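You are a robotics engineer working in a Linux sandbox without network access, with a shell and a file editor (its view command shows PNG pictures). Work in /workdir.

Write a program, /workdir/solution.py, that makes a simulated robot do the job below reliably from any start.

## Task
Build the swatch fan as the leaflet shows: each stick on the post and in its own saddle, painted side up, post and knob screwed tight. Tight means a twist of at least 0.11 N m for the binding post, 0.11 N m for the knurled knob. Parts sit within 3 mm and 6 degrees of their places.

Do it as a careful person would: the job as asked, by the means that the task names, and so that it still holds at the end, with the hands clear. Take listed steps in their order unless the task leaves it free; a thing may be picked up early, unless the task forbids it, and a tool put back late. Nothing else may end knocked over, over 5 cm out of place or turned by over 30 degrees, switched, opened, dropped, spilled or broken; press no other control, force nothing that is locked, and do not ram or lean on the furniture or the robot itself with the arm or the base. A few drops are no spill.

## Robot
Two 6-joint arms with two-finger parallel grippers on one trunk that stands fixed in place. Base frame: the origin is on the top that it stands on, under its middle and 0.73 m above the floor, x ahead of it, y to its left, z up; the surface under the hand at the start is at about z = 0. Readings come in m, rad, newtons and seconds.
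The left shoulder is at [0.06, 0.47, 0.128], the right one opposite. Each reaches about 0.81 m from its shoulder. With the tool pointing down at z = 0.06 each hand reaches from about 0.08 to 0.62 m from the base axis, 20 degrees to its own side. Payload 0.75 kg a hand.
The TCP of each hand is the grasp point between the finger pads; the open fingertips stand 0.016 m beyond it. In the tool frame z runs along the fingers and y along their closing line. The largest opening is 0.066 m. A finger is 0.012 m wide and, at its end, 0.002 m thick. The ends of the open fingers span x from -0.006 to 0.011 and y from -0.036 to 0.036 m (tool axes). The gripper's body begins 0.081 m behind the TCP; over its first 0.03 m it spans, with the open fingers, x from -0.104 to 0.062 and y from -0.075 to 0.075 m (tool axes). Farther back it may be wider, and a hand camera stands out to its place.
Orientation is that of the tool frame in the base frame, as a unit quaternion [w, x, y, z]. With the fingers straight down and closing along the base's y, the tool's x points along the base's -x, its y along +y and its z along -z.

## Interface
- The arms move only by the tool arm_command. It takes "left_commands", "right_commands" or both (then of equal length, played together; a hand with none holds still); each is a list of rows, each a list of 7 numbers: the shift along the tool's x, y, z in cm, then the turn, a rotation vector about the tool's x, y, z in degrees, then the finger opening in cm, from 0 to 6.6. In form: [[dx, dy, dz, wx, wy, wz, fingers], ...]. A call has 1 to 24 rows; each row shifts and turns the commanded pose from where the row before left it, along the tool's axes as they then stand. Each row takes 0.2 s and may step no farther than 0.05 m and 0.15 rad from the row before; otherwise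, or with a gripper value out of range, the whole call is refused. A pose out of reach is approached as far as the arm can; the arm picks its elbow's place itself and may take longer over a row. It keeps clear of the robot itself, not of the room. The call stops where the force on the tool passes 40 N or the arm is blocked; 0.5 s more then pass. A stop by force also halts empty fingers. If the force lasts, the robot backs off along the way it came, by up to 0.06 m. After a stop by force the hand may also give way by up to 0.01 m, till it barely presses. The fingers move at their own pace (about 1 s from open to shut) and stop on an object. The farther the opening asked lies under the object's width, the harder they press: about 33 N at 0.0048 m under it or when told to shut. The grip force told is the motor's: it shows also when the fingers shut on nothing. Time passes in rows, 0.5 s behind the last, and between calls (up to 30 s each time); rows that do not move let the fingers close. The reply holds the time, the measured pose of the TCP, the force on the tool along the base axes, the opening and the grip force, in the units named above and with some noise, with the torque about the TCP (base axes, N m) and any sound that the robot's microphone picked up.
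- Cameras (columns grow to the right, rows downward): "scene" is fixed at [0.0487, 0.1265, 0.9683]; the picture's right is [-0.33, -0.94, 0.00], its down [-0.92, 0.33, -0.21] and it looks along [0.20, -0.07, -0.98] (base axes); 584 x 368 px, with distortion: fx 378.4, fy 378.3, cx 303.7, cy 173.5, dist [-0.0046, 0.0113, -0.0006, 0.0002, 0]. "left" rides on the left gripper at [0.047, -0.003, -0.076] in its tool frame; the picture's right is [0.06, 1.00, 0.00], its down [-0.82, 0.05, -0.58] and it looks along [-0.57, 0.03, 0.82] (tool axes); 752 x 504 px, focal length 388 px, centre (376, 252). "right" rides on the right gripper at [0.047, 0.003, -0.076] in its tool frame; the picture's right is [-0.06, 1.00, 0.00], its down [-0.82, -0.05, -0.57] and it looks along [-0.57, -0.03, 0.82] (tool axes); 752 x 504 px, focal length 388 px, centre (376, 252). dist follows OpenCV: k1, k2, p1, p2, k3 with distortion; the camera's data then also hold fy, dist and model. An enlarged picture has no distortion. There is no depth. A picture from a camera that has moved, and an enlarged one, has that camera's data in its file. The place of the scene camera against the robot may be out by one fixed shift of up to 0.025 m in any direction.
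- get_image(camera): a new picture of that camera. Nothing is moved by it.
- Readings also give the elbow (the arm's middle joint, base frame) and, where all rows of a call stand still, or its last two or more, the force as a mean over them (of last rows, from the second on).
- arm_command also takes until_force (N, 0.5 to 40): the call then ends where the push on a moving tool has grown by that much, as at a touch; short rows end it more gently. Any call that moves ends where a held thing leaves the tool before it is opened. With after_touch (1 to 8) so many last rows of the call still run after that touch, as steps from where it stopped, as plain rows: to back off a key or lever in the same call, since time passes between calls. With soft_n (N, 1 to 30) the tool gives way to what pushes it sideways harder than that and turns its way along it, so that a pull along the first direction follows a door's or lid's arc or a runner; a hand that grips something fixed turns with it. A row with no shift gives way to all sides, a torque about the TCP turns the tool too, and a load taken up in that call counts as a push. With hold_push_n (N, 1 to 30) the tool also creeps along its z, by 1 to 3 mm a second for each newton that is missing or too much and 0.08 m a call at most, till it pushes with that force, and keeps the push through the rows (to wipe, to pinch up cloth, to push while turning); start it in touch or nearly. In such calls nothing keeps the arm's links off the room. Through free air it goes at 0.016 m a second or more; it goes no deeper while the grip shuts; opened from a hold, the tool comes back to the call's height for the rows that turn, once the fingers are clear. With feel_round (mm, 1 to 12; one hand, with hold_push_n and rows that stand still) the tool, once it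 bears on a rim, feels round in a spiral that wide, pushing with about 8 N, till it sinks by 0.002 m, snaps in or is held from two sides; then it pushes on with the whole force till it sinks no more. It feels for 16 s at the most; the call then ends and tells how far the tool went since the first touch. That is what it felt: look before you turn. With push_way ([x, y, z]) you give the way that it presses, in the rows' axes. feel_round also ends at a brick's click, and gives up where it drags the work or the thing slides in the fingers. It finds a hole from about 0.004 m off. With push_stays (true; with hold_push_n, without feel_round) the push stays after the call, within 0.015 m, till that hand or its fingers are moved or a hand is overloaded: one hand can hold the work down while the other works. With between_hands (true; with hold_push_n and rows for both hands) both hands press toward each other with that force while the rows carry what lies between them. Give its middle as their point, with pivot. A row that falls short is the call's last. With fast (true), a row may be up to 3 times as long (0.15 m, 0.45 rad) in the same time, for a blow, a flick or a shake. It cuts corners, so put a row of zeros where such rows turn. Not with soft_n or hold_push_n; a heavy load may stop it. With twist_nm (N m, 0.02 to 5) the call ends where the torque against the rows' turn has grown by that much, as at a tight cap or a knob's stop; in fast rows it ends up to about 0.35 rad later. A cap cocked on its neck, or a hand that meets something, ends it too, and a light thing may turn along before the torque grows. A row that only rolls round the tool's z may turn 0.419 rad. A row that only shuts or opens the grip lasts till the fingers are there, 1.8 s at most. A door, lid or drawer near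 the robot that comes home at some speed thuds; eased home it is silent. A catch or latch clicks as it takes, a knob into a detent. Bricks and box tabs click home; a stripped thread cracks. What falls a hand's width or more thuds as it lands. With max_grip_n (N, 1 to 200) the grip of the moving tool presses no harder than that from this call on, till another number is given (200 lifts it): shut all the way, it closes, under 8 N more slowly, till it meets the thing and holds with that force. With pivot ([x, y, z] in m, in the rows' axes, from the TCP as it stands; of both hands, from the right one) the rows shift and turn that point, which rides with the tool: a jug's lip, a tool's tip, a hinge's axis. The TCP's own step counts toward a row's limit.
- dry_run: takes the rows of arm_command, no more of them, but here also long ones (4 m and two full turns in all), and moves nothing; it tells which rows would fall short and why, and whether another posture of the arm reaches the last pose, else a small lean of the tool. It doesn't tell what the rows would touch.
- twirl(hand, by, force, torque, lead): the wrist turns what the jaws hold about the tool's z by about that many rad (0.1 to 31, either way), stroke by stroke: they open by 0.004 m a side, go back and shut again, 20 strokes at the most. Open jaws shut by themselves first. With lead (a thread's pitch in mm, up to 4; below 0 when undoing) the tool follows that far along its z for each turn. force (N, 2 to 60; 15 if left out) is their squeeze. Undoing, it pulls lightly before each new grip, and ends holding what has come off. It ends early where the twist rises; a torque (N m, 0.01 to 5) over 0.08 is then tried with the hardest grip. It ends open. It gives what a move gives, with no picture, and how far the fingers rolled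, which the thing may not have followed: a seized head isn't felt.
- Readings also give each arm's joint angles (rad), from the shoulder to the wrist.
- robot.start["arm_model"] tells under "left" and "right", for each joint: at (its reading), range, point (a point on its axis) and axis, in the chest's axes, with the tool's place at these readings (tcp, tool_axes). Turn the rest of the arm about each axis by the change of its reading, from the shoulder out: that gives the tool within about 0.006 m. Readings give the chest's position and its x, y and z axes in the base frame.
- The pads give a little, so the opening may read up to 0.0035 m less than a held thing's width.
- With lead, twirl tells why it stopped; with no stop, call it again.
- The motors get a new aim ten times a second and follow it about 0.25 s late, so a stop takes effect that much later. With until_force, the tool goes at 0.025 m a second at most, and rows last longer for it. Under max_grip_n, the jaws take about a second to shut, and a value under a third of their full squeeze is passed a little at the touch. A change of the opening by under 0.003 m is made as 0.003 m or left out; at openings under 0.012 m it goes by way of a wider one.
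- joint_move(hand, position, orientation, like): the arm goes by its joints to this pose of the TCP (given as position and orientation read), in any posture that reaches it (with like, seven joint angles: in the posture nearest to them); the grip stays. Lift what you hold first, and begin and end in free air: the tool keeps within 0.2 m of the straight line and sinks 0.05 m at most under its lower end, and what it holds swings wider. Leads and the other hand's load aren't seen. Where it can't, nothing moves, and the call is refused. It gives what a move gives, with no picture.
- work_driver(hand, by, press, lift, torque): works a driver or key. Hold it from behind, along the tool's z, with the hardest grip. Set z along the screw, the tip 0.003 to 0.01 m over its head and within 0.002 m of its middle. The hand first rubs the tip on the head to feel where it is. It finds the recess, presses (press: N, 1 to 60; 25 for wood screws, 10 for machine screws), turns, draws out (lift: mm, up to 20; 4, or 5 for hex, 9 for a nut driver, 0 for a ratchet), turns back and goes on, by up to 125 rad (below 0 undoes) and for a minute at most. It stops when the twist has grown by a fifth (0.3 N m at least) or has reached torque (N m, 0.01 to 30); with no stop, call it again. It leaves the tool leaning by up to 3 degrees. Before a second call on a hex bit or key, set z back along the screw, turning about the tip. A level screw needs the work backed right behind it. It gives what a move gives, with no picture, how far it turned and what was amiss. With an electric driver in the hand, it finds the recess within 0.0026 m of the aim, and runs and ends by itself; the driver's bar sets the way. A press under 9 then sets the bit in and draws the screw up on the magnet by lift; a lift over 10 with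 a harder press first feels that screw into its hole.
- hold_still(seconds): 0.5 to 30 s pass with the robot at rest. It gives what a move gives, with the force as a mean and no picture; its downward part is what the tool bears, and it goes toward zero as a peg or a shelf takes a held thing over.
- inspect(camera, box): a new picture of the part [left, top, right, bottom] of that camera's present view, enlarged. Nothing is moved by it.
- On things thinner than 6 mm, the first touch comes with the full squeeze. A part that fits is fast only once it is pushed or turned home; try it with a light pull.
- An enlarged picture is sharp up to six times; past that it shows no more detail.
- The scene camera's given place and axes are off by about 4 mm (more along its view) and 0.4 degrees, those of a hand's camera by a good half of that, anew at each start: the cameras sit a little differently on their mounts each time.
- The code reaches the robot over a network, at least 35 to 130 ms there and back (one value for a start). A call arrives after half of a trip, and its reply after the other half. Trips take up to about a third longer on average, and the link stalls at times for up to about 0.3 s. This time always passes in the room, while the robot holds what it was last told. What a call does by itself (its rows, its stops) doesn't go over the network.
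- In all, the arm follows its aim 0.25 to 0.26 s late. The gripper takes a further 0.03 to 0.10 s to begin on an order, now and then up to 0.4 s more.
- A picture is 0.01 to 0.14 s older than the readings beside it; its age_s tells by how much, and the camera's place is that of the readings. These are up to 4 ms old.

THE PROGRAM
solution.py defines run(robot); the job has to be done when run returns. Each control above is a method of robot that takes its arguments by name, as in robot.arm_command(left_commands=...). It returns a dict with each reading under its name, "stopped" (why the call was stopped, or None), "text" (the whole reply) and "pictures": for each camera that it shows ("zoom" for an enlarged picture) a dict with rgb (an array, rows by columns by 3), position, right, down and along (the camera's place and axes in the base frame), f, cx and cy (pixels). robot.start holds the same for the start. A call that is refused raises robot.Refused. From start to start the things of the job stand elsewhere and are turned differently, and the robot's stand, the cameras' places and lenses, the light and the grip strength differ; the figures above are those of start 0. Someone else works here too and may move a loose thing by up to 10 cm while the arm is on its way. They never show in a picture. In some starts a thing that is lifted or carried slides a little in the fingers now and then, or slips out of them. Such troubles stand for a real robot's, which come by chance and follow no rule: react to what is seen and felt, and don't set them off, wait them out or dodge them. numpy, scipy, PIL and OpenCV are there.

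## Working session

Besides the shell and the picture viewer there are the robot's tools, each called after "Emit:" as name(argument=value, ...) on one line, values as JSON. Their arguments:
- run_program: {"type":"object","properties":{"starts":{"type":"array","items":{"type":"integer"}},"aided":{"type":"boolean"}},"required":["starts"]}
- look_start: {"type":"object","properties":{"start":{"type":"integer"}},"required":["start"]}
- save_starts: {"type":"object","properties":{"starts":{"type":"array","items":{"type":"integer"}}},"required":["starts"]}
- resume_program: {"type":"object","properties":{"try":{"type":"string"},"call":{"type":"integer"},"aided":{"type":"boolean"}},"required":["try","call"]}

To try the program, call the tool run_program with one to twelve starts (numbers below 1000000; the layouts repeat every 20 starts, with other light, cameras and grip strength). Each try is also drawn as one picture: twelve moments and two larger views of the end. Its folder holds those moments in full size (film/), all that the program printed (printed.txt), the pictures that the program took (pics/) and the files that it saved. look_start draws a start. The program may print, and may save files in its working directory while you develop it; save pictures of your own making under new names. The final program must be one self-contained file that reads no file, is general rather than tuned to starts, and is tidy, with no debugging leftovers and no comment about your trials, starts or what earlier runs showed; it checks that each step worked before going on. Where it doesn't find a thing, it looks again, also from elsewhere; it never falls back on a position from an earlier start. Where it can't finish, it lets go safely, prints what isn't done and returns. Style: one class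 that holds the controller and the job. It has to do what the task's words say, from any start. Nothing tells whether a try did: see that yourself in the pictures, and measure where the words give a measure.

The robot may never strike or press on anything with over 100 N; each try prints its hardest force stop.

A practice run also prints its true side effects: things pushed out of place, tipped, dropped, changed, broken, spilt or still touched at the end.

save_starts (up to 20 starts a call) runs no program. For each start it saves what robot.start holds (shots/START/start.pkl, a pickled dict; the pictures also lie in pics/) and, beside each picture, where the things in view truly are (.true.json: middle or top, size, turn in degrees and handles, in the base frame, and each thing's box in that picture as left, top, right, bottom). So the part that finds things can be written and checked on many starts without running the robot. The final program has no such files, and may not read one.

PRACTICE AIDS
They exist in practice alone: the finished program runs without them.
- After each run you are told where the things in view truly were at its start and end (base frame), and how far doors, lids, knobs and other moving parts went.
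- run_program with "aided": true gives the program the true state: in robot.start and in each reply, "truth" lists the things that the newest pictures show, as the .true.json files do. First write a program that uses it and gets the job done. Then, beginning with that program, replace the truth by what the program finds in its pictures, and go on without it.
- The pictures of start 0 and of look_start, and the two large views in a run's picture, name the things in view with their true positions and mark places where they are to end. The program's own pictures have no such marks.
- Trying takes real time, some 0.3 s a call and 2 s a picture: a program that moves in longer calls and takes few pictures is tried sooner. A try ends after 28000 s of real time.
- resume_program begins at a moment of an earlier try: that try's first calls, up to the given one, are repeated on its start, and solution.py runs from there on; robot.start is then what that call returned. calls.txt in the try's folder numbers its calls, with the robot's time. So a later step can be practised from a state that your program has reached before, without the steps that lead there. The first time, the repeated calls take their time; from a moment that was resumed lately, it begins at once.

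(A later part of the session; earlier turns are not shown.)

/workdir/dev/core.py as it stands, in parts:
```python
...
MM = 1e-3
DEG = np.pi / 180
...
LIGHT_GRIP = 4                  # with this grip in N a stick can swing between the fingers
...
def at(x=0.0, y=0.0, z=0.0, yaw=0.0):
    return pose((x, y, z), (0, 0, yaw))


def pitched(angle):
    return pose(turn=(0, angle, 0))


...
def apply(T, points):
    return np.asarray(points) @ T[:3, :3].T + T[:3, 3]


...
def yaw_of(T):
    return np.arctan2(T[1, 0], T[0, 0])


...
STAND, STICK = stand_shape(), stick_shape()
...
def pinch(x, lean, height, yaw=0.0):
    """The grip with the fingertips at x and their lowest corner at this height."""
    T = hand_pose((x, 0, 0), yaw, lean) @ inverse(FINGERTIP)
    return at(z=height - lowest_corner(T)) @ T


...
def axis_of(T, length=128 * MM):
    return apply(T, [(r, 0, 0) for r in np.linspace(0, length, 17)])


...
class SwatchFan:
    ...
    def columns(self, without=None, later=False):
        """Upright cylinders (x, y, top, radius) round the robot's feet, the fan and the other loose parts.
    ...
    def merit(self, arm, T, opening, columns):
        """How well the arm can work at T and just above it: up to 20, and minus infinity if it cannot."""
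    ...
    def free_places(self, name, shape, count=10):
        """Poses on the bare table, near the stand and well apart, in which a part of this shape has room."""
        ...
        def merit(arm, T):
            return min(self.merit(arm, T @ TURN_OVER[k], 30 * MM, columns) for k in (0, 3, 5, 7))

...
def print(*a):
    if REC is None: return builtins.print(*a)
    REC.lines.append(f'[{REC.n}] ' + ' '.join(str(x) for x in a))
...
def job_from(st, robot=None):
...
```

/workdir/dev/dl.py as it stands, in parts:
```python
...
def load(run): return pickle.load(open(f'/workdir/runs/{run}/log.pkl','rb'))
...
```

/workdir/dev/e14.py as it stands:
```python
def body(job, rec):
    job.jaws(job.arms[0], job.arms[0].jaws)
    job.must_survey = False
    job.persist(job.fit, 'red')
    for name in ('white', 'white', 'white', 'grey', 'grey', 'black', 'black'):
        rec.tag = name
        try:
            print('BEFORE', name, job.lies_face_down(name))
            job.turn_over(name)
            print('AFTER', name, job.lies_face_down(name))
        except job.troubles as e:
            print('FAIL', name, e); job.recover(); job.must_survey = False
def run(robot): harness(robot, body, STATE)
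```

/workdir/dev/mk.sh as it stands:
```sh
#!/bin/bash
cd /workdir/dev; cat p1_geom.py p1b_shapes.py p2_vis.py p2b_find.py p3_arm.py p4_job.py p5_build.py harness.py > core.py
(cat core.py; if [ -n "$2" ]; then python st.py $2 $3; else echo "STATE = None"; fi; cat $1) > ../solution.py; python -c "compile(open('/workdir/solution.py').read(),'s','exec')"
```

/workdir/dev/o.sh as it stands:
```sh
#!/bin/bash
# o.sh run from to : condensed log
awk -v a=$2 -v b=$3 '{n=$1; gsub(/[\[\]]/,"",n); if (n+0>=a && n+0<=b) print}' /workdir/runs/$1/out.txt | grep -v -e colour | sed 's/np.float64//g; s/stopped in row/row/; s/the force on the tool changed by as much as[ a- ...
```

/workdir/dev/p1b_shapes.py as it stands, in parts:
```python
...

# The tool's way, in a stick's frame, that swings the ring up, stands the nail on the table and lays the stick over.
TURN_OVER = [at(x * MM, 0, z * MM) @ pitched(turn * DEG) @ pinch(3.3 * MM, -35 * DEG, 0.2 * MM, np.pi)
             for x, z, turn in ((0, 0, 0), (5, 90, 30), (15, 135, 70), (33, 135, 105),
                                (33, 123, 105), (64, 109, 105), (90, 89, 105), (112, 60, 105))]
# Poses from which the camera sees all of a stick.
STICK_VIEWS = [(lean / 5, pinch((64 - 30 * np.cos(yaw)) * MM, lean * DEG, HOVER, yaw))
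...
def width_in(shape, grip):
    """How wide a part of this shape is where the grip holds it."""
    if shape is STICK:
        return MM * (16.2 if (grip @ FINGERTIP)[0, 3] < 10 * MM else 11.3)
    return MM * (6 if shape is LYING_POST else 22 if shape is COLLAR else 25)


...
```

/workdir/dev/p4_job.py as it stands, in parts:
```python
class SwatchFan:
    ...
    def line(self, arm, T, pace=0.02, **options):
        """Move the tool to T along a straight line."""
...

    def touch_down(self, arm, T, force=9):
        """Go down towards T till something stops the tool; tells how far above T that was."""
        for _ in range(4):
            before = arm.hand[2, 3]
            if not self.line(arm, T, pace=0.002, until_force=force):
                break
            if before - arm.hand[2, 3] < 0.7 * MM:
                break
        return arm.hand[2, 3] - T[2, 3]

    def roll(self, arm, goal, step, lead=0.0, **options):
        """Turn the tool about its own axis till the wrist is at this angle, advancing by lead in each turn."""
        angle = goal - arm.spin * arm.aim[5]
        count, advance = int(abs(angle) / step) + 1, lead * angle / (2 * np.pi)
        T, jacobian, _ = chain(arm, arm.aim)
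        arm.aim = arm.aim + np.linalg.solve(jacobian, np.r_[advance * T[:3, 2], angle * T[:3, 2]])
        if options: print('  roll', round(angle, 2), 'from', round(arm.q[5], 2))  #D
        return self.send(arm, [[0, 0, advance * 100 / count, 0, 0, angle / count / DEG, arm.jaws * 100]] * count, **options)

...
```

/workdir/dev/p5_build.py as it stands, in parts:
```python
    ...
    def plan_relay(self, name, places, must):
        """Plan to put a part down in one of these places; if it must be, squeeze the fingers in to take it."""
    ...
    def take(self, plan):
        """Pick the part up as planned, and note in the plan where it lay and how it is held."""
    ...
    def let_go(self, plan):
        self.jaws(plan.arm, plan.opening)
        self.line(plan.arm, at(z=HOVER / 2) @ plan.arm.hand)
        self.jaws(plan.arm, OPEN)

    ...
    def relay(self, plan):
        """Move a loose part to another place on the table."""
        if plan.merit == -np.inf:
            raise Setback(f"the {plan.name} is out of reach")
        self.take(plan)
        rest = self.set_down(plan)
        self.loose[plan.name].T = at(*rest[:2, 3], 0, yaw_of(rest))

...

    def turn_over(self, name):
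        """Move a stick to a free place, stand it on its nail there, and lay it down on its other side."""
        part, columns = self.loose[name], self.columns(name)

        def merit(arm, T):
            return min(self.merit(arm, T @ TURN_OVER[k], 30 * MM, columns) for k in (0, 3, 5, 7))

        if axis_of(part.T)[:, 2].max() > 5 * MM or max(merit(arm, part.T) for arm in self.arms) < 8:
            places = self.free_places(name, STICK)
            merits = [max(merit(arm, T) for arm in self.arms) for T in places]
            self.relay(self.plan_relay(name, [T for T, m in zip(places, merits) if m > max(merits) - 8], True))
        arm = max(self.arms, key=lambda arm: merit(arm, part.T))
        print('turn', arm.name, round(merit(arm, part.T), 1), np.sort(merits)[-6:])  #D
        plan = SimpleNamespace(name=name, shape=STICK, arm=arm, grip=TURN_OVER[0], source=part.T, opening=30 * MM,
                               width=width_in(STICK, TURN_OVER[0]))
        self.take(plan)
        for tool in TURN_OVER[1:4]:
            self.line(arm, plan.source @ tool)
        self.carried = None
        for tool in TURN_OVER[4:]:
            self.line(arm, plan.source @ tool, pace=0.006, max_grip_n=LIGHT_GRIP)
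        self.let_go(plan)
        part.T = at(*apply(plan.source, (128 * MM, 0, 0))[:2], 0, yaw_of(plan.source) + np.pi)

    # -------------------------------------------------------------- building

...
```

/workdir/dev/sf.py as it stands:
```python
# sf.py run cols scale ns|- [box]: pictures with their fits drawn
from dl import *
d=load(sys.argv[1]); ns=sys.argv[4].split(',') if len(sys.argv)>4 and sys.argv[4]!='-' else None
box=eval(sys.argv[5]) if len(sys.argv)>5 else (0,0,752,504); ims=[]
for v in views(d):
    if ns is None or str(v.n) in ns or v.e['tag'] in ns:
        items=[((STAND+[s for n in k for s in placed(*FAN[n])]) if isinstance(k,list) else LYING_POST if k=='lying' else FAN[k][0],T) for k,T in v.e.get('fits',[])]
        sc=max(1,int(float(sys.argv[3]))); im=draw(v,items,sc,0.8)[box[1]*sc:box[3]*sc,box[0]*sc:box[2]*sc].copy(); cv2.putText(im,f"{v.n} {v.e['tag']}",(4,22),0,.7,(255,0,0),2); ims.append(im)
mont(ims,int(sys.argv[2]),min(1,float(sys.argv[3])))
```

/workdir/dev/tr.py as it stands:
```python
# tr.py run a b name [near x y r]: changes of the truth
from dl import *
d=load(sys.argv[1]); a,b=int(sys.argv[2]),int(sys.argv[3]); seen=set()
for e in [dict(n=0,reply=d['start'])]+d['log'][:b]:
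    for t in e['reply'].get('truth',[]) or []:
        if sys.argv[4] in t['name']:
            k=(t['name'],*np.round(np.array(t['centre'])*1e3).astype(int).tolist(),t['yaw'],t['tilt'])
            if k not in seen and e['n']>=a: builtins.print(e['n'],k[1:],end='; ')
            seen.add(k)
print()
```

Emit:
resume_program(try="033_start106", call=277, aided=true)

```text
start 106: the program ran to its end; ended at 1167 s after 355 calls; force stops 0; side effects: none; picture: runs/036_start106/film.png
truly, at the start (base frame, m): swatch stick middle [0.201, -0.225, 0.018], turned -79.0 degrees; swatch stick middle [0.211, 0.254, 0.018], turned 90.0 degrees; swatch stick middle [0.305, -0.207, 0.018], turned -79.0 degrees; swatch stick middle [0.106, 0.253, 0.018], turned 90.0 degrees; swatch stick middle [0.13, -0.237, 0.018], turned -81.0 degrees; swatch stick middle [0.245, 0.255, 0.018], turned 91.0 degrees; swatch stick middle [0.234, -0.219, 0.018], turned -81.0 degrees; swatch stick middle [0.14, 0.253, 0.018], turned 91.0 degrees; swatch stick middle [0.166, -0.231, 0.018], turned -80.0 degrees; swatch stick middle [0.279, 0.255, 0.018], turned 92.0 degrees; swatch stick middle [0.174, 0.254, 0.018], turned 92.0 degrees; swatch stick middle [0.269, -0.213, 0.018], turned -80.0 degrees; spacer collar middle [0.334, -0.004, 0.005], turned 18.0 degrees; binding post middle [0.354, 0.344, 0.009], turned -67.0 degrees; knurled knob middle [0.126, -0.11, 0.007], turned -10.0 degrees; leaflet middle [0.533, -0.075, 0.133], turned -85.0 degrees
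truly, at the end (base frame, m): swatch stick middle [0.23, 0.125, 0.002], turned -179.0 degrees; swatch stick middle [0.211, 0.254, 0.018], turned 90.0 degrees; swatch stick middle [0.305, -0.207, 0.018], turned -79.0 degrees; swatch stick middle [0.106, 0.253, 0.018], turned 90.0 degrees; swatch stick middle [0.13, -0.237, 0.018], turned -81.0 degrees; swatch stick middle [0.245, 0.255, 0.018], turned 91.0 degrees; swatch stick middle [0.237, -0.218, 0.018], turned -78.0 degrees; swatch stick middle [0.14, 0.253, 0.018], turned 91.0 degrees; swatch stick middle [0.166, -0.231, 0.018], turned -80.0 degrees; swatch stick middle [0.279, 0.255, 0.018], turned 92.0 degrees; swatch stick middle [0.174, 0.254, 0.018], turned 92.0 degrees; swatch stick middle [0.269, -0.213, 0.018], turned -80.0 degrees; spacer collar middle [0.074, 0.118, 0.005], turned 8.0 degrees; binding post middle [0.194, 0.018, 0.046], turned -46.0 degrees; knurled knob middle [0.126, -0.11, 0.007], turned -10.0 degrees; stick rest middle [0.217, -0.22, 0.008], turned -80.0 degrees
built 1 ['red', 'orange', 'yellow', 'green', 'teal', 'blue', 'purple', 'pink', 'brown', 'grey', 'white', 'black'] ['[45] the red is not between the fingers', '[90] the red is out of reach', '[135] the red is out of reach', '[182] the red is out of reach', '[225] the red is out of reach', '[270] the red is not where it was'] calls 355 cpu 95
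```

```bash
cd /workdir/dev; ./o.sh 036_start106 0 400 230; python tr.py 036_start106 0 400 stick
```

```text
[1] plan red ('right', (38.5), 'lean', 0, 'place', array([ 210., -157., 15.]), 6, 'from', 6)
[6] locate red 0.62 263 [-0.48 -0.04 1.16 -0. -0. -0.14] [0.33 0.28 0.68] z 15.9
[6] face 0.015 2.161
[6] plan red False
[6] plan red False
[6] plan red False
[6] plan red ('left', (4.7), 'lean', 24, 'place', array([364., 125., 0.]), 180, 'from', -84)
[12] locate red 0.73 262 [-0.69 -0.62 -3.22 -0. 0.01 -0.11] [0.59 0.15 0.9 ] z 12.7
[14] locate red 0.75 322 [ 0.14 0.18 0.43 -0. 0.01 -0. ] [0.7 0.14 0.74] z 13.1
[17] gripped red 0.0148 [ 0.43 0.17 1.05 -0.08 0.02 0.01]
[24] stop: row 15 (left hand): force[4.9, -4.1, 1.2] [0.03, 0.09, -0.02]
[26] stop: row 5 (left hand): force[0.6, 0.0, 1.2] [-0.12, 0.0, 0.0]
[26] set down [-0.19 0.17 5.92 -0. 0.09 -0.08]
[30] turn left -5.4 [ -inf -inf -inf -inf -16.28 -6.04]
[34] locate red 0.76 153 [ 0.56 -0.34 -1.07 -0. 0. -0.43] [0.25 0.19 2.25] z -1.1
[36] locate red 0.76 156 [ 0.3 -0.22 0.17 -0. -0. -0.03] [0.24 0.18 1.81] z -0.9
[40] stop: row 7 (left hand): force[1.1, -0.2, -0.9] [-0.2, -0.19, 0.02]
[42] stop: row 8 (left hand): force[-7.9, 7.6, -0.4] [-0.15, -0.08, -0.02]
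[42] table at 4.1 seen -0.9
[45] gripped red 0.0 [0.88 0.21 1.06 0.03 0.28 0.12]
[45] Setback: the red is not between the fingers
[84] stock {'blue': [246.0, 197.0, 15.0, 91, 0.69], 'brown': [159.0, -171.0, 15.0, -80, 0.69], 'black': [263.0, -152.0, 15.0, -80, 0.68], 'teal': [124.0, -176.0, 15.0, -81, 0.68], 'yellow': [298.0, -146.0, 15.0, -79, 0.67], 'purpl
[84] plan red ('left', (38.7), 'lean', 0, 'place', array([370., 126., 0.]), 1, 'from', 1)
[90] locate red 0.71 179 [-0.37 -0.19 -0.96 -0. 0. -0.39] [0.42 0.22 0.69] z -0.8
[90] face 0.015 0.569
[90] plan red False
[90] plan red False
[90] plan red False
[90] plan red False
[90] Setback: the red is out of reach
[129] stock {'black': [263.0, -154.0, 15.0, -80, 0.69], 'blue': [246.0, 196.0, 15.0, 91, 0.69], 'white': [177.0, 195.0, 15.0, 92, 0.68], 'brown': [159.0, -170.0, 15.0, -80, 0.68], 'yellow': [298.0, -146.0, 15.0, -79, 0.67], 'orang
[129] plan red ('left', (38.3), 'lean', 0, 'place', array([371., 127., -0.]), -90, 'from', -90)
[135] locate red 0.66 273 [ 1.83 -1.14 1.55 -0. -0. 0.19] [0.35 0.27 0.71] z 1.4
[135] face 0.02 2.257
[135] plan red False
[135] plan red False
[135] plan red False
[135] plan red False
[135] Setback: the red is out of reach
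[176] stock {'black': [263.0, -153.0, 15.0, -80, 0.69], 'blue': [246.0, 196.0, 15.0, 91, 0.68], 'white': [177.0, 195.0, 15.0, 92, 0.68], 'brown': [158.0, -171.0, 15.0, -80, 0.68], 'purple': [227.0, -159.0, 15.0, -77, 0.67], 'yello
[176] plan red ('left', (38.7), 'lean', 0, 'place', array([371., 126., -0.]), -90, 'from', -90)
[182] locate red 0.67 271 [ 1.54 -2.2 1.63 -0. -0. 0.14] [0.35 0.27 0.72] z 1.4
[182] face 0.03 2.255
[182] plan red False
[182] plan red False
[182] plan red False
[182] plan red False
[182] Setback: the red is out of reach
[219] stock {'black': [263.0, -152.0, 15.0, -80, 0.69], 'brown': [159.0, -170.0, 15.0, -80, 0.68], 'blue': [247.0, 198.0, 15.0, 91, 0.68], 'white': [176.0, 193.0, 15.0, 92, 0.68], 'yellow': [297.0, -146.0, 15.0, -79, 0.67], 'orang
[219] plan red ('left', (39.0), 'lean', 0, 'place', array([371., 127., -0.]), -89, 'from', -89)
[225] locate red 0.69 267 [ 1.4 -1.06 1.68 -0. -0. 0.04] [0.31 0.24 0.64] z 1.5
[225] face 0.026 2.236
[225] plan red False
[225] plan red False
[225] plan red False
[225] plan red False
[225] Setback: the red is out of reach
[264] stock {'black': [263.0, -152.0, 15.0, -80, 0.69], 'blue': [247.0, 197.0, 15.0, 91, 0.68], 'brown': [159.0, -170.0, 15.0, -80, 0.68], 'white': [177.0, 195.0, 15.0, 92, 0.68], 'yellow': [297.0, -146.0, 15.0, -79, 0.67], 'orang
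[264] plan red ('left', (38.3), 'lean', 0, 'place', array([371., 126., -0.]), 0, 'from', 0)
[270] locate red 0.07 175 [ 1.41 -0.28 -0.51 -0. 0. -0.96] [0.92 1.96 2.93] z -0.7
[270] Setback: the red is not where it was
[277] plan white ('left', (38.4), 'lean', 0, 'place', array([177., 195., 15.]), 2, 'from', 2)
[281] locate white 0.58 275 [-0.88 1.5 0.44 -0. -0. 0.04] [0.44 0.3 0.91] z 15.5
[281] face 0.231 0.032
[281] BEFORE white False
[281] plan white False
[281] plan white False
[281] plan white False
[281] plan white False
[281] FAIL white the white is out of reach
[288] plan white ('left', (39.0), 'lean', 0, 'place', array([175., 194., 15.]), -88, 'from', -88)
[292] locate white 0.7 176 [ 1.02 -0.5 -0.13 -0. 0. -0.04] [0.51 0.22 0.76] z 15.4
[292] face 0.146 0.066
[292] BEFORE white False
[292] plan white False
[292] plan white False
[292] plan white False
[292] plan white False
[292] FAIL white the white is out of reach
[299] plan white ('left', (38.2), 'lean', 0, 'place', array([176., 195., 15.]), -88, 'from', -88)
[303] locate white 0.71 175 [-0.07 -0.04 0.25 0. 0. -0.02] [0.43 0.23 0.69] z 15.6
[303] face 0.136 0.052
[303] BEFORE white False
[303] plan white False
[303] plan white False
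[303] plan white False
[303] plan white False
[303] FAIL white the white is out of reach
[310] plan grey ('left', (38.0), 'lean', 0, 'place', array([281., 197., 15.]), 2, 'from', 2)
[314] locate grey 0.57 271 [-0.47 0.91 0.17 -0. -0. -0.26] [0.35 0.28 0.75] z 15.3
[314] face 0.882 0.132
[314] BEFORE grey False
[314] plan grey False
[314] plan grey False
[314] plan grey False
[314] plan grey False
[314] FAIL grey the grey is out of reach
[321] plan grey ('left', (38.8), 'lean', 0, 'place', array([280., 196., 15.]), 2, 'from', 2)
[325] locate grey 0.58 271 [ 0.14 0.06 -0.17 0. -0. -0.05] [0.36 0.29 0.77] z 15.1
[325] face 0.907 0.111
[325] BEFORE grey False
[325] plan grey False
[325] plan grey False
[325] plan grey False
[325] plan grey False
[325] FAIL grey the grey is out of reach
[332] plan black ('right', (38.3), 'lean', 0, 'place', array([ 263., -152., 15.]), 100, 'from', 100)
[337] locate black 0.7 171 [ 2.13 0.09 1.33 -0. 0.01 0.02] [0.41 0.23 0.73] z 16.2
[337] face 2.664 1.205
[337] BEFORE black False
[337] plan black False
[337] plan black False
[337] plan black False
[337] plan black False
[337] FAIL black the black is out of reach
[344] plan black ('right', (37.8), 'lean', 0, 'place', array([ 263., -154., 16.]), 100, 'from', 100)
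[348] locate black 0.7 172 [ 0.04 0.11 -0.15 -0. 0.01 0.03] [0.43 0.23 0.73] z 16.1
[348] face 2.702 1.278
[348] BEFORE black False
[348] plan black False
[348] plan black False
[348] plan black False
[348] plan black False
[348] FAIL black the black is out of reach
0 (213, -218, 15, -85.0, 180); 0 (211, 254, 18, 90.0, 0); 0 (305, -207, 18, -79.0, 0); 0 (106, 253, 18, 90.0, 0); 0 (130, -237, 18, -81.0, 0); 0 (245, 255, 18, 91.0, 0); 0 (234, -219, 18, -81.0, 0); 0 (140, 253, 18, 91.0, 0); 0 (166, -231, 18, -80.0, 0); 0 (279, 255, 18, 92.0, 0); 0 (174, 254, 18, 92.0, 0); 0 (269, -213, 18, -80.0, 0); 2 (217, -220, 8, -80.0, 0); 16 (233, -217, 32, -82.0, 18); 17 (213, -218, 18, -85.0, 176); 17 (237, -214, 34, -76.0, 22); 18 (214, -218, 44, -85.0, 176); 18 (237, -218, 18, -78.0, 0); 19 (214, -218, 111, -85.0, 177); 20 (305, 124, 117, 180.0, 177); 21 (304, 125, 21, 180.0, 177); 22 (304, 126, 20, 179.0, 177); 23 (303, 124, 9, 179.0, 177); 24 (303, 124, 10, 179.0, 177); 25 (304, 124, 9, 179.0, 177); 26 (303, 125, 10, 179.0, 177); 27 (303, 125, 2, 179.0, 179); 45 (309, 125, 2, 180.0, 179); 47 (310, 125, 2, 180.0, 179); 269 (230, 125, 2, -179.0, 179); 278 (193, 252, 8, -89.0, 0); 
```

```bash
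cd /workdir/runs; grep -h -A4 "table at" 03[2-6]_*/out.txt | grep -e "table at" -e gripped | paste - - | awk '{name=$9; d=$4-$6; printf "%s %.1f %.1f %s\n", name, d, $4, $10}' | sort | awk '{a[$1]=a[$1]" "$2"("$3")"($4<0.002?"X":"")} END{for(k in a) print k":"a[k]}'
```

```text
orange: 0.9(2.6)
red: 0.0(0.4) 1.8(1.2) 5.0(4.1)X
grey: -2.0(0.8) -2.1(0.1) 0.4(0.5) 0.8(-0.4) 0.8(0.4) 1.1(0.6) 1.5(2.2) 1.6(1.3) 1.7(0.7) 1.7(2.1) 1.8(0.4)X 1.8(1.3) 2.1(1.0) 2.1(1.7) 2.3(1.1) 2.6(2.5) 3.1(1.2) 3.7(2.4)
yellow: 0.6(0.8) 1.6(1.4)
white: 1.6(2.6) 1.9(1.4)
knob: 0.4(1.2) 0.4(1.6) 0.5(2.1) 0.6(1.4) 0.6(1.8) 0.7(1.0) 0.7(2.4) 0.8(1.1) 1.0(1.6) 1.1(1.1) 1.1(1.4) 1.1(1.6) 1.1(1.8) 1.2(1.4) 1.2(1.8) 1.5(1.4) 1.5(1.7) 1.6(1.2) 1.6(3.3) 1.7(3.5) 1.9(2.0) 2.4(1.7)
post: -0.1(0.6) -0.2(1.9) 0.1(0.1) 0.2(0.5) 0.2(1.0) 0.2(1.4) 0.2(1.7) 0.3(0.9) 0.3(1.6) 0.4(0.5) 0.4(0.6) 0.4(1.6) 0.4(1.7) 0.5(1.2) 0.5(1.8) 0.7(1.2) 0.7(1.9) 0.7(2.0) 0.7(2.7) 0.7(3.2) 0.8(1.2) 0.8(1.3) 0.8(1.6) 1.1(1.3) 1.1(3.6) 1.2(3.3) 1.3(1.9) 1.3(3.7) 1.4(2.4) 1.4(2.7) 1.4(2.8) 1.5(1.8) 1.5(2.0) 1.5(2.2) 1.5(2.8) 1.6(2.0) 1.6(2.2) 1.6(2.3) 1.6(3.1) 1.7(1.5) 1.7(2.6) 1.7(2.7) 1.8(3.2) 1.9(1.5) 1.9(3.1) 2.1(2.7) 3.3(1.9) 3.4(4.5) 4.7(4.3) 5.8(4.1)
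green: 0.8(0.6) 1.1(0.8) 1.2(1.4)
collar: 0.7(0.4) 0.7(2.0) 0.8(-0.2) 0.9(0.8) 1.0(0.7) 1.0(1.0) 1.0(1.7) 1.1(1.4) 1.1(2.4) 1.2(1.0) 1.2(2.1) 1.4(1.4) 1.6(1.2) 1.6(2.0) 1.7(0.7) 1.8(1.8) 1.9(1.7) 2.0(2.2) 2.1(1.6) 2.4(1.3) 2.4(1.8) 2.6(1.7) 2.9(3.7)
blue: 1.0(2.4)
```

```bash
cd /workdir/dev; python sf.py 036_start106 2 1 34,36; python - <<'E'
from dl import *
d=load('036_start106')
for e in d['log'][36:46]:
    r=e['reply']; a=d['state']['arms'][0]; st=e['state']['left']
    if 'left_position' in r: builtins.print(e['n'],e['name'],len(e['args'].get('left_commands',[])),r['left_position'],r['left_ft_force'],r['left_joint angles'],(r['stopped'] or '')[:200])
builtins.print(a.limits)
E
```

```text
37 arm_command 1 [0.3679, 0.1227, 0.0267] [-8.3, 5.4, 3.9] [0.714, 0.834, 0.0, 1.044, 0.312, 1.738, 0.618] 
38 arm_command 2 [0.3687, 0.122, 0.0168] [-1.9, 0.7, 4.7] [0.714, 0.85, 0.0, 1.047, 0.312, 1.717, 0.609] 
39 arm_command 9 [0.3691, 0.121, 0.0106] [1.1, -0.2, -0.9] [0.716, 0.857, 0.0, 1.051, 0.312, 1.7, 0.604] stopped in row 7 (left hand): the force on the tool changed by as much as was asked; the commanded pose now lies on the row's line, as far along as the tool got
40 joint_move 0 [0.3692, 0.121, 0.0106] [4.6, -2.7, -1.9] [0.716, 0.857, 0.0, 1.051, 0.312, 1.7, 0.604] 
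41 arm_command 12 [0.3687, 0.1218, 0.0111] [-7.9, 7.6, -0.4] [0.716, 0.857, 0.0, 1.052, 0.311, 1.703, 0.604] stopped in row 8 (left hand): the force on the tool changed by as much as was asked; the commanded pose now lies on the row's line, as far along as the tool got
42 joint_move 0 [0.3685, 0.122, 0.0114] [1.3, -1.4, -0.5] [0.716, 0.857, 0.0, 1.051, 0.311, 1.707, 0.604] 
43 arm_command 2 [0.3695, 0.1241, 0.0125] [7.6, -7.4, -3.9] [0.71, 0.853, 0.0, 1.052, 0.309, 1.71, 0.611] 
44 arm_command 3 [0.3689, 0.1244, 0.0107] [2.2, -2.4, 5.3] [0.71, 0.852, 0.0, 1.063, 0.311, 1.7, 0.607] 
45 arm_command 1 [0.3682, 0.1247, 0.0112] [-5.0, 2.5, 4.2] [0.709, 0.853, 0.0, 1.063, 0.316, 1.705, 0.607] 
46 joint_move 0 [0.3679, 0.125, 0.0114] [-4.8, 3.7, -2.1] [0.709, 0.853, 0.0, 1.063, 0.316, 1.709, 0.607] 
[[-3.05  3.05]
 [-1.82  1.22]
 [ 0.03  3.11]
 [-3.05  3.05]
 [-1.83  2.2 ]
 [-3.05  3.05]]
```

View /workdir/tmp/m.png

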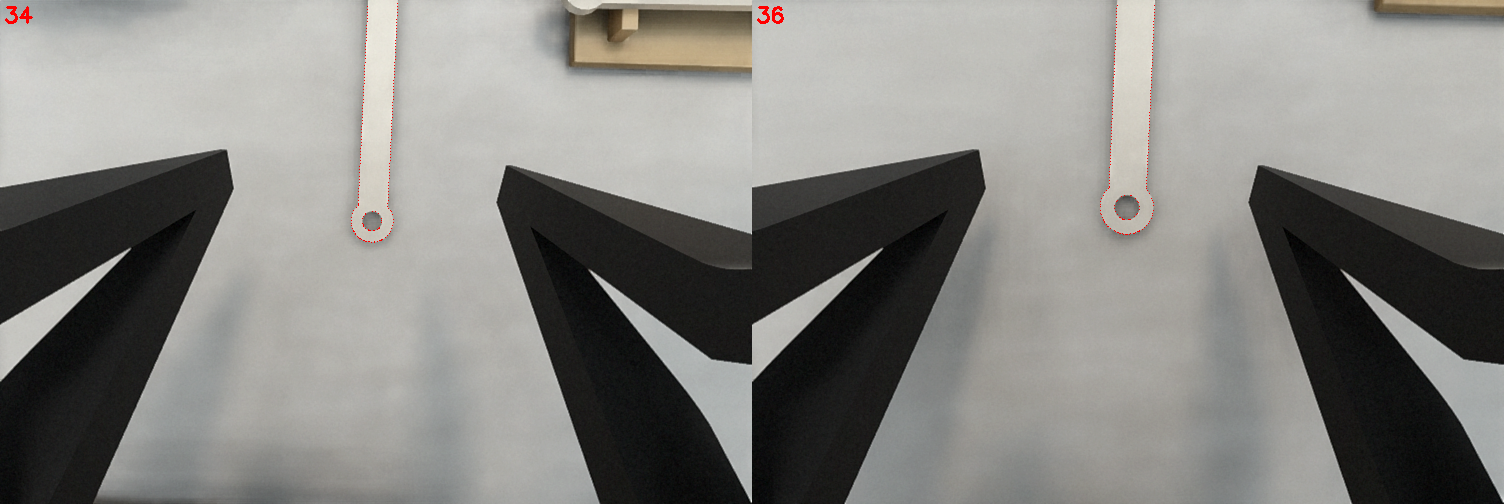

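```bash
cd /workdir/runs/036_start106; ls; ls film; python - <<'E'
import cv2,glob
fs=sorted(glob.glob('film/*'))
im=cv2.imread('film.png'); print(im.shape)
E
```

```text
calls.txt
film
film.png
log.pkl
out.txt
pics
printed.txt
solution.py
00_490s.png
01_545s.png
02_576s.png
03_638s.png
04_674s.png
05_755s.png
06_799s.png
07_887s.png
08_937s.png
09_1041s.png
10_1097s.png
11_1167s.png
(1000, 1280, 3)
```

View /workdir/runs/036_start106/film.png

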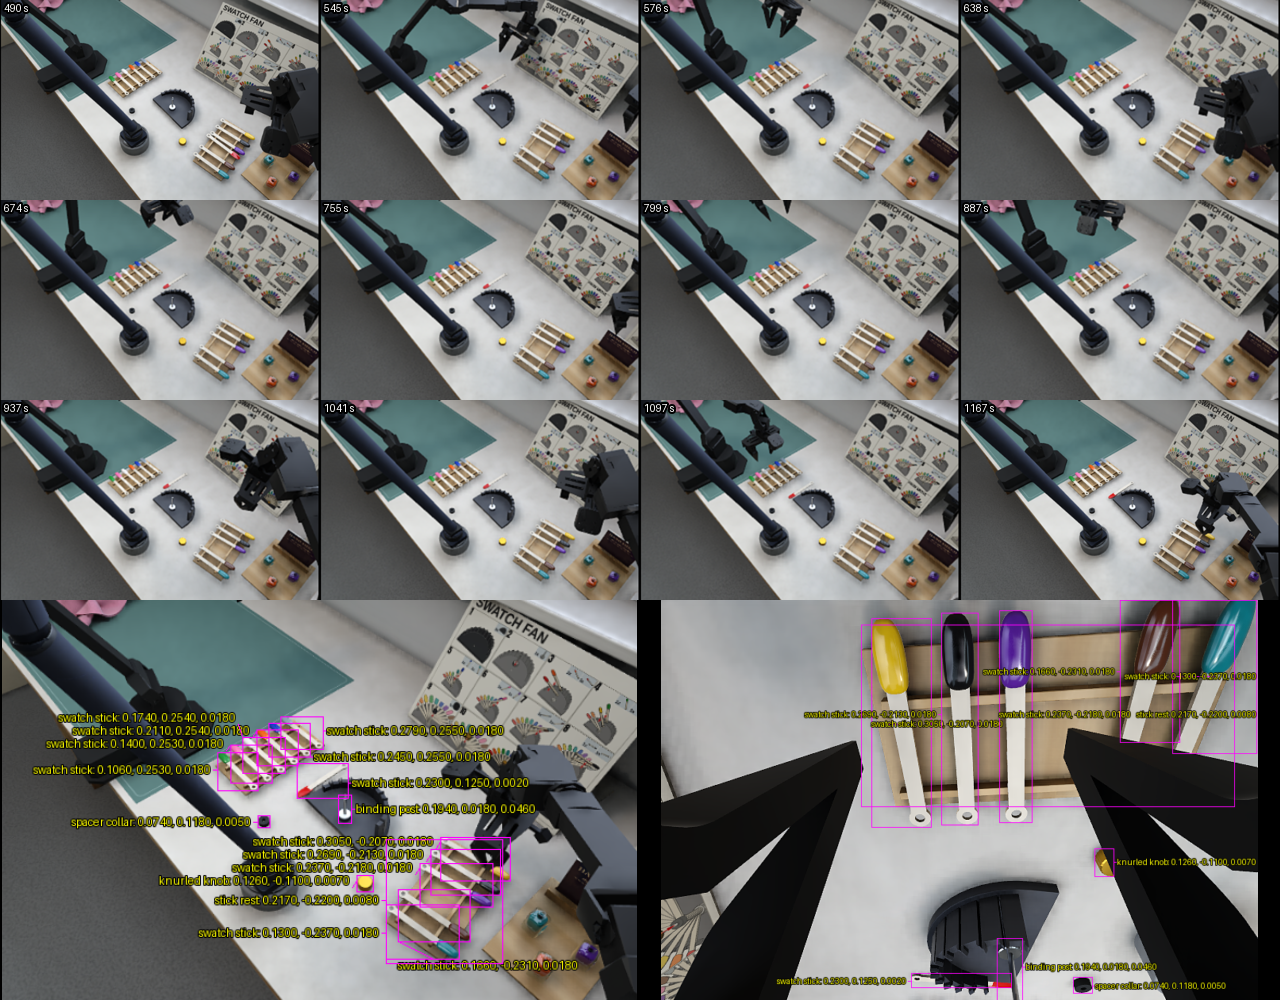

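```bash
cd /workdir/dev; cat > t44.py <<'E'
from dl import *
import glob,os
G=pinch(3.3 * MM, -35 * DEG, 0.2 * MM, np.pi)
def P(x,z,t): return at(x*MM,0,z*MM)@pitched(t*DEG)@G
paths={'old':[(0,0,0),(33,135,105),(64,109,105),(125,26,65)],
 'mid':[(0,0,0),(33,135,105),(64,109,105),(90,89,90),(112,60,75)],
 'p95':[(0,0,0),(11,137,95),(44,119,95),(90,89,75),(125,26,55)],
 'p80':[(0,0,0),(-22,135,80),(22,125,80),(90,89,60),(125,26,35)],
 'p65':[(0,0,0),(-50,125,65),(0,127,65),(90,89,45),(125,26,35)]}
for run in sys.argv[1:]:
    d=load(run); job=job_from(pickle.loads(d['marks']['post'][1])); del d
    name='white'; columns=job.columns(name); places=job.free_places(name,STICK)
    out={}
    for k,p in paths.items():
        m=np.array([max(min(job.merit(arm,T@P(*w),30*MM,columns) for w in p) for arm in job.arms) for T in places])
        out[k]=(int((m>5).sum()),round(m.max(),0))
    builtins.print(run,len(places),out)
E
timeout 550 python t44.py 033_start100 033_start101 033_start102 033_start106 033_start107 033_start108 033_start109 033_start111 033_start112 033_start113 033_start114 033_start117 032_start5 032_start10 032_start18 032_start19 032_start3 032_start4 032_start15 032_start16 2>&1 | sed 's/np.float64//g'
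```

```text
033_start100 102 {'old': (8, (18.0)), 'mid': (7, (18.0)), 'p95': (9, (18.0)), 'p80': (21, (19.0)), 'p65': (27, (19.0))}
033_start101 66 {'old': (4, (17.0)), 'mid': (4, (16.0)), 'p95': (4, (18.0)), 'p80': (7, (18.0)), 'p65': (8, (18.0))}
033_start102 58 {'old': (7, (18.0)), 'mid': (7, (18.0)), 'p95': (7, (18.0)), 'p80': (11, (18.0)), 'p65': (13, (18.0))}
033_start106 72 {'old': (8, (18.0)), 'mid': (8, (18.0)), 'p95': (9, (18.0)), 'p80': (13, (18.0)), 'p65': (15, (19.0))}
033_start107 50 {'old': (0, (-3.0)), 'mid': (0, (-4.0)), 'p95': (0, (-1.0)), 'p80': (6, (11.0)), 'p65': (8, (15.0))}
033_start108 88 {'old': (3, (18.0)), 'mid': (3, (18.0)), 'p95': (3, (18.0)), 'p80': (11, (18.0)), 'p65': (13, (19.0))}
033_start109 66 {'old': (4, (16.0)), 'mid': (4, (16.0)), 'p95': (4, (17.0)), 'p80': (8, (18.0)), 'p65': (12, (19.0))}
033_start111 64 {'old': (6, (18.0)), 'mid': (8, (18.0)), 'p95': (9, (18.0)), 'p80': (13, (18.0)), 'p65': (15, (18.0))}
033_start112 80 {'old': (7, (18.0)), 'mid': (8, (19.0)), 'p95': (8, (18.0)), 'p80': (10, (19.0)), 'p65': (15, (19.0))}
033_start113 50 {'old': (3, (12.0)), 'mid': (3, (12.0)), 'p95': (4, (18.0)), 'p80': (7, (19.0)), 'p65': (9, (19.0))}
033_start114 96 {'old': (2, (17.0)), 'mid': (2, (17.0)), 'p95': (3, (17.0)), 'p80': (8, (18.0)), 'p65': (14, (18.0))}
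033_start117 48 {'old': (1, (14.0)), 'mid': (1, (15.0)), 'p95': (2, (15.0)), 'p80': (7, (15.0)), 'p65': (7, (17.0))}
032_start5 80 {'old': (2, (14.0)), 'mid': (4, (14.0)), 'p95': (5, (13.0)), 'p80': (11, (16.0)), 'p65': (13, (17.0))}
032_start10 92 {'old': (2, (9.0)), 'mid': (2, (8.0)), 'p95': (2, (8.0)), 'p80': (8, (17.0)), 'p65': (17, (17.0))}
032_start18 100 {'old': (3, (17.0)), 'mid': (3, (17.0)), 'p95': (5, (18.0)), 'p80': (16, (18.0)), 'p65': (26, (19.0))}
032_start19 78 {'old': (3, (11.0)), 'mid': (3, (18.0)), 'p95': (4, (16.0)), 'p80': (8, (19.0)), 'p65': (12, (19.0))}
032_start3 78 {'old': (3, (18.0)), 'mid': (3, (18.0)), 'p95': (3, (18.0)), 'p80': (6, (18.0)), 'p65': (7, (19.0))}
032_start4 62 {'old': (4, (18.0)), 'mid': (4, (18.0)), 'p95': (5, (18.0)), 'p80': (8, (19.0)), 'p65': (9, (18.0))}
032_start15 58 {'old': (11, (18.0)), 'mid': (12, (18.0)), 'p95': (12, (18.0)), 'p80': (16, (18.0)), 'p65': (16, (18.0))}
032_start16 82 {'old': (5, (18.0)), 'mid': (5, (18.0)), 'p95': (5, (18.0)), 'p80': (11, (19.0)), 'p65': (12, (18.0))}
```

```bash
cd /workdir/dev; python - <<'E'
s=open('p1b_shapes.py').read()
a=s.index("TURN_OVER = "); b=s.index("# Poses from which")
s=s[:a]+'''TURN_OVER = [at(x * MM, 0, z * MM) @ pitched(turn * DEG) @ pinch(3.3 * MM, -35 * DEG, 0.2 * MM, np.pi)
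             for x, z, turn in ((0, 0, 0), (-10, 90, 30), (-20, 135, 60), (-22, 135, 80), (-22, 123, 80), (10, 124, 80),
                                (43, 117, 80), (72, 102, 70), (96, 80, 58), (113, 53, 46), (123, 22, 35))]
'''+s[b:]
open('p1b_shapes.py','w').write(s)
s=open('p5_build.py').read()
s=s.replace("for k in (0, 3, 5, 7))","for k in (0, 3, 6, 8, 10))")
s=s.replace("if m > max(merits) - 8], True))","if m > max(max(merits) - 8, 0)], True))")
open('p5_build.py','w').write(s)
E
./mk.sh e14.py 033_start106 red_fail1
```

```text
call 277
```

Emit:
resume_program(try="033_start106", call=277, aided=true)

```text
start 106: the program ran to its end; ended at 673 s after 101 calls; force stops 0; side effects: none; picture: runs/037_start106/film.png
truly, at the start (base frame, m): swatch stick middle [0.201, -0.225, 0.018], turned -79.0 degrees; swatch stick middle [0.211, 0.254, 0.018], turned 90.0 degrees; swatch stick middle [0.305, -0.207, 0.018], turned -79.0 degrees; swatch stick middle [0.106, 0.253, 0.018], turned 90.0 degrees; swatch stick middle [0.13, -0.237, 0.018], turned -81.0 degrees; swatch stick middle [0.245, 0.255, 0.018], turned 91.0 degrees; swatch stick middle [0.234, -0.219, 0.018], turned -81.0 degrees; swatch stick middle [0.14, 0.253, 0.018], turned 91.0 degrees; swatch stick middle [0.166, -0.231, 0.018], turned -80.0 degrees; swatch stick middle [0.279, 0.255, 0.018], turned 92.0 degrees; swatch stick middle [0.174, 0.254, 0.018], turned 92.0 degrees; swatch stick middle [0.269, -0.213, 0.018], turned -80.0 degrees; spacer collar middle [0.334, -0.004, 0.005], turned 18.0 degrees; binding post middle [0.354, 0.344, 0.009], turned -67.0 degrees; knurled knob middle [0.126, -0.11, 0.007], turned -10.0 degrees; leaflet middle [0.533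, -0.075, 0.133], turned -85.0 degrees
truly, at the end (base frame, m): swatch stick middle [0.266, 0.138, 0.002], turned -4.0 degrees; swatch stick middle [0.211, 0.254, 0.018], turned 90.0 degrees; swatch stick middle [0.305, -0.207, 0.018], turned -79.0 degrees; swatch stick middle [0.106, 0.253, 0.018], turned 90.0 degrees; swatch stick middle [0.13, -0.237, 0.018], turned -81.0 degrees; swatch stick middle [0.245, 0.255, 0.018], turned 91.0 degrees; swatch stick middle [0.234, -0.219, 0.018], turned -81.0 degrees; swatch stick middle [0.14, 0.253, 0.018], turned 91.0 degrees; swatch stick middle [0.166, -0.231, 0.018], turned -80.0 degrees; swatch stick middle [0.279, 0.255, 0.018], turned 92.0 degrees; swatch stick middle [0.174, 0.254, 0.018], turned 92.0 degrees; swatch stick middle [0.269, -0.213, 0.018], turned -80.0 degrees; spacer collar middle [0.074, 0.118, 0.005], turned 8.0 degrees; binding post middle [0.194, 0.018, 0.046], turned -46.0 degrees; knurled knob middle [0.126, -0.11, 0.007], turned -10.0 degrees; fan stand middle [0.224, 0.017, 0.032], turned -92.0 degrees
: cannot access local variable 'merits' where it is not associated with a value

built 1 ['red', 'orange', 'yellow', 'green', 'teal', 'blue', 'purple', 'pink', 'brown', 'grey', 'white', 'black'] ['[57] row 4 (left hand): the held thing left the tool; the co'] calls 101 cpu 15
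```

```bash
cd /workdir/dev; ./o.sh 037_start106 0 400 200; python tr.py 037_start106 3 400 stick
```

```text
[1] plan red ('right', (38.5), 'lean', 0, 'place', array([ 210., -157., 15.]), 6, 'from', 6)
[6] locate red 0.61 262 [-0.65 0.06 1.28 -0. -0. -0.21] [0.33 0.28 0.68] z 16.0
[6] face 0.014 2.168
[6] plan red False
[6] plan red ('right', (7.9), 'lean', -24, 'place', array([356., 183., 0.]), -100, 'from', -85)
[11] locate red 0.72 144 [ 0.27 1.34 -0.09 0. 0. 0.12] [0.87 0.24 1.97] z 15.9
[13] locate red 0.71 157 [-0.15 -0.17 0.36 0. 0. 0.03] [0.84 0.27 1.57] z 16.3
[17] gripped red 0.0097 [-0.73 0.22 0.4 -0.09 -0.19 0. ]
[24] stop: row 8 (right hand): force[-7.5, -11.9, -0.7] [0.07, -0.05, -0.03]
[26] stop: row 4 (right hand): force[-5.6, -11.6, 0.8] [0.08, -0.09, 0.01]
[26] set down [-2.71 -2.2 13.75 -0.93 0.73 0.21]
[30] turn left -inf [-16.35 -6.07 -5.64 14.84 17.45 18.16]
[35] locate red 0.76 154 [-0.05 -1.25 -0.65 0. -0. -0.11] [0.26 0.19 2.19] z -0.6
[37] locate red 0.76 157 [ 0.11 -0.15 0.24 -0. -0. -0.07] [0.25 0.17 1.76] z -0.4
[41] stop: row 7 (left hand): force[-1.0, -0.7, -0.5] [-0.01, -0.06, 0.02]
[43] stop: row 6 (left hand): force[-0.4, -0.4, 0.6] [0.03, -0.12, 0.02]
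[43] table at 1.4 seen -0.4
[48] gripped red 0.0148 [-0.41 0.25 0.39 -0.05 0.19 -0.22]
[56] SOUND ['heard: thud', 'row 4 (left hand): the held thing left the tool; the commanded pose is now the measured one']
[57] stop: row 4 (left hand): the held thing left the tool; the commanded p [-1.5, 3.2, 0.2] [-0.19, -0.02, 0.0]
[57] Setback: row 4 (left hand): the held thing left the tool; the commanded pose is now the measured one
[95] stock {'black': [263.0, -153.0, 15.0, -80, 0.69], 'blue': [246.0, 196.0, 15.0, 91, 0.69], 'brown': [159.0, -170.0, 15.0, -80, 0.68], 'white': [176.0, 194.0, 15.0, 92, 0.68], 'yellow': [297.0, -14
[95] plan red ('left', (37.6), 'lean', 0, 'place', array([207., 142., 0.]), -3, 'from', -3)
[101] locate red 0.72 195 [-2.55 0.73 2.07 -0. -0.01 -0.2 ] [0.39 0.19 0.94] z 2.4
[101] face 0.016 1.1
[101] Traceback (most recent call last):
 File "solution.py", line 1676, in harness
 try: body(job, rec)
 ~~~~^^^^^^^^^^
 File "solution.py", line 1694, in body
 job.persist(job.fit, 'red')
 ~~~~~~~~~~~^^^^^^^^^^^^^^^^
 File "solution.py", line 1592, in persist
 step(*details)
 ~~~~^^^^^^^^^^
 File "solution.py", line 1541, in fit
 self.turn_over(name)
 ~~~~~~~~~~~~~~^^^^^^
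 File "solution.py", line 1311, in turn_over
 print('turn', arm.name, round(merit(arm, part.T), 1), np.sort(merits)[-6:]) #D
 ^^^^^^
UnboundLocalError: cannot access local variable 'merits' where it is not associated with a value
18 (212, -218, 39, -85.0, 179); 19 (213, -217, 108, -85.0, 179); 20 (342, 122, 112, -100.0, 180); 21 (343, 122, 17, -100.0, 180); 22 (343, 122, 15, -100.0, 180); 23 (342, 121, 14, -100.0, 179); 25 (342, 121, 13, -100.0, 179); 26 (341, 120, 14, -100.0, 179); 27 (342, 121, 2, -100.0, 179); 32 (193, 252, 8, -89.0, 0); 49 (341, 121, 26, -100.0, 179); 50 (344, 138, 62, -100.0, 151); 51 (349, 170, 85, -101.0, 121); 52 (352, 191, 78, -102.0, 101); 53 (353, 192, 67, -100.0, 101); 54 (348, 162, 68, -101.0, 100); 55 (345, 143, 68, 74.0, 87); 56 (266, 138, 2, -4.0, 179); 
```

```bash
cd /workdir/dev; python - <<'E'
s=open('p1b_shapes.py').read()
a=s.index("# The tool's way, in a stick's frame"); b=s.index("# Poses from which")
s=s[:a]+'''# The tool's way, in a stick's frame, that swings the stick past upright and then trails its nail over the table.
TURN_OVER = [at(x * MM, 0, z * MM) @ pitched(turn * DEG) @ pinch(3.3 * MM, -35 * DEG, 0.2 * MM, np.pi)
             for x, z, turn in ((0, 0, 0), (0, 90, 30), (5, 135, 70), (18, 135, 105),
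                                (18, 127, 105), (62, 113, 105), (96, 90, 92), (124, 58, 78), (138, 25, 65))]
'''+s[b:]
open('p1b_shapes.py','w').write(s)
s=open('p5_build.py').read()
a=s.index("    def turn_over(self"); b=s.index("    # -------------------------------------------------------------- building")
s=s[:a]+'''    def turn_over(self, name):
        """Move a stick to where a hand has room, stand it on its nail there, and lay it down on its other side."""
        part, columns = self.loose[name], self.columns(name)
        places = [part.T] * int(axis_of(part.T)[:, 2].max() < 5 * MM) + self.free_places(name, STICK, 16)
        merits = np.array([[min(self.merit(arm, T @ TURN_OVER[k], 30 * MM, columns) for k in (0, 3, 5, 8)) for T in places]
                           for arm in self.arms])
        arm = self.arms[merits.max(1).argmax()]
        good = [T for T, merit in zip(places, merits[merits.max(1).argmax()]) if merit > max(merits.max() - 8, 0)]
        print('turn', arm.name, len(good), np.sort(merits)[:, -4:].ravel())  #D
        if not any(T is part.T for T in good):
            self.relay(self.plan_relay(name, good, True))
        plan = SimpleNamespace(name=name, shape=STICK, arm=arm, grip=TURN_OVER[0], source=part.T, opening=30 * MM,
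                               width=width_in(STICK, TURN_OVER[0]))
        self.take(plan)
        for tool in TURN_OVER[1:4]:
            self.line(arm, plan.source @ tool)
        self.carried = None
        for tool in TURN_OVER[4:]:
            self.line(arm, plan.source @ tool, pace=0.006, max_grip_n=LIGHT_GRIP)
        self.let_go(plan)
        part.T = at(*apply(plan.source, (138 * MM, 0, 0))[:2], 0, yaw_of(plan.source) + np.pi)

'''+s[b:]
open('p5_build.py','w').write(s)
s=open('p4_job.py').read()
a=s.index("    def touch_down(self"); b=s.index("    def roll(self")
s=s[:a]+'''    def touch_down(self, arm, T, force=9):
        """Go down towards T till something stops the tool.

        The joints' friction can feel like a touch, so a stop far above T is tried again with more force."""
        for _ in range(5):
            before = arm.hand[2, 3]
            if not self.line(arm, T, pace=0.002, until_force=force):
                return
            if before - arm.hand[2, 3] < 0.7 * MM:
                if arm.hand[2, 3] - T[2, 3] < 14 * MM or force > 14:
                    return
                force += 7

'''+s[b:]
open('p4_job.py','w').write(s)
E
grep -n "touch_down" p5_build.py; ./mk.sh e14.py 033_start106 red_fail1
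```

```text
189:            self.touch_down(arm, at(z=-9 * MM) @ T @ plan.grip)
221:        self.touch_down(arm, at(z=-8 * MM) @ grip)
334:            self.touch_down(plan.arm, self.lined_up(plan, height - 1 * MM), 15)
530:                    self.touch_down(plan.arm, at(z=-lowest_corner(plan.arm.hand)) @ plan.arm.hand)
call 277
```

Emit:
resume_program(try="033_start106", call=277, aided=true)

```text
start 106: the program ran to its end; ended at 976 s after 344 calls; force stops 0; side effects: none; picture: runs/038_start106/film.png
truly, at the start (base frame, m): swatch stick middle [0.201, -0.225, 0.018], turned -79.0 degrees; swatch stick middle [0.211, 0.254, 0.018], turned 90.0 degrees; swatch stick middle [0.305, -0.207, 0.018], turned -79.0 degrees; swatch stick middle [0.106, 0.253, 0.018], turned 90.0 degrees; swatch stick middle [0.13, -0.237, 0.018], turned -81.0 degrees; swatch stick middle [0.245, 0.255, 0.018], turned 91.0 degrees; swatch stick middle [0.234, -0.219, 0.018], turned -81.0 degrees; swatch stick middle [0.14, 0.253, 0.018], turned 91.0 degrees; swatch stick middle [0.166, -0.231, 0.018], turned -80.0 degrees; swatch stick middle [0.279, 0.255, 0.018], turned 92.0 degrees; swatch stick middle [0.174, 0.254, 0.018], turned 92.0 degrees; swatch stick middle [0.269, -0.213, 0.018], turned -80.0 degrees; spacer collar middle [0.334, -0.004, 0.005], turned 18.0 degrees; binding post middle [0.354, 0.344, 0.009], turned -67.0 degrees; knurled knob middle [0.126, -0.11, 0.007], turned -10.0 degrees; leaflet middle [0.533, -0.075, 0.133], turned -85.0 degrees
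truly, at the end (base frame, m): swatch stick middle [0.209, 0.077, 0.027], turned 75.0 degrees; swatch stick middle [0.211, 0.254, 0.018], turned 90.0 degrees; swatch stick middle [0.305, -0.207, 0.018], turned -79.0 degrees; swatch stick middle [0.106, 0.253, 0.018], turned 90.0 degrees; swatch stick middle [0.13, -0.237, 0.018], turned -81.0 degrees; swatch stick middle [0.245, 0.255, 0.018], turned 91.0 degrees; swatch stick middle [0.237, -0.216, 0.018], turned -77.0 degrees; swatch stick middle [0.14, 0.253, 0.018], turned 91.0 degrees; swatch stick middle [0.166, -0.231, 0.018], turned -80.0 degrees; swatch stick middle [0.368, -0.09, 0.003], turned -78.0 degrees; swatch stick middle [0.398, 0.197, 0.002], turned 59.0 degrees; swatch stick middle [0.32, 0.197, 0.002], turned -86.0 degrees; spacer collar middle [0.074, 0.118, 0.005], turned 8.0 degrees; binding post middle [0.194, 0.018, 0.046], turned -46.0 degrees; knurled knob middle [0.126, -0.11, 0.007], turned -10.0 degrees; stick rest middle [0.193, 0.252, 0.008], turned -89.0 degrees
built 2 ['red', 'orange', 'yellow', 'green', 'teal', 'blue', 'purple', 'pink', 'brown', 'grey', 'white', 'black'] [] calls 344 cpu 24
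```

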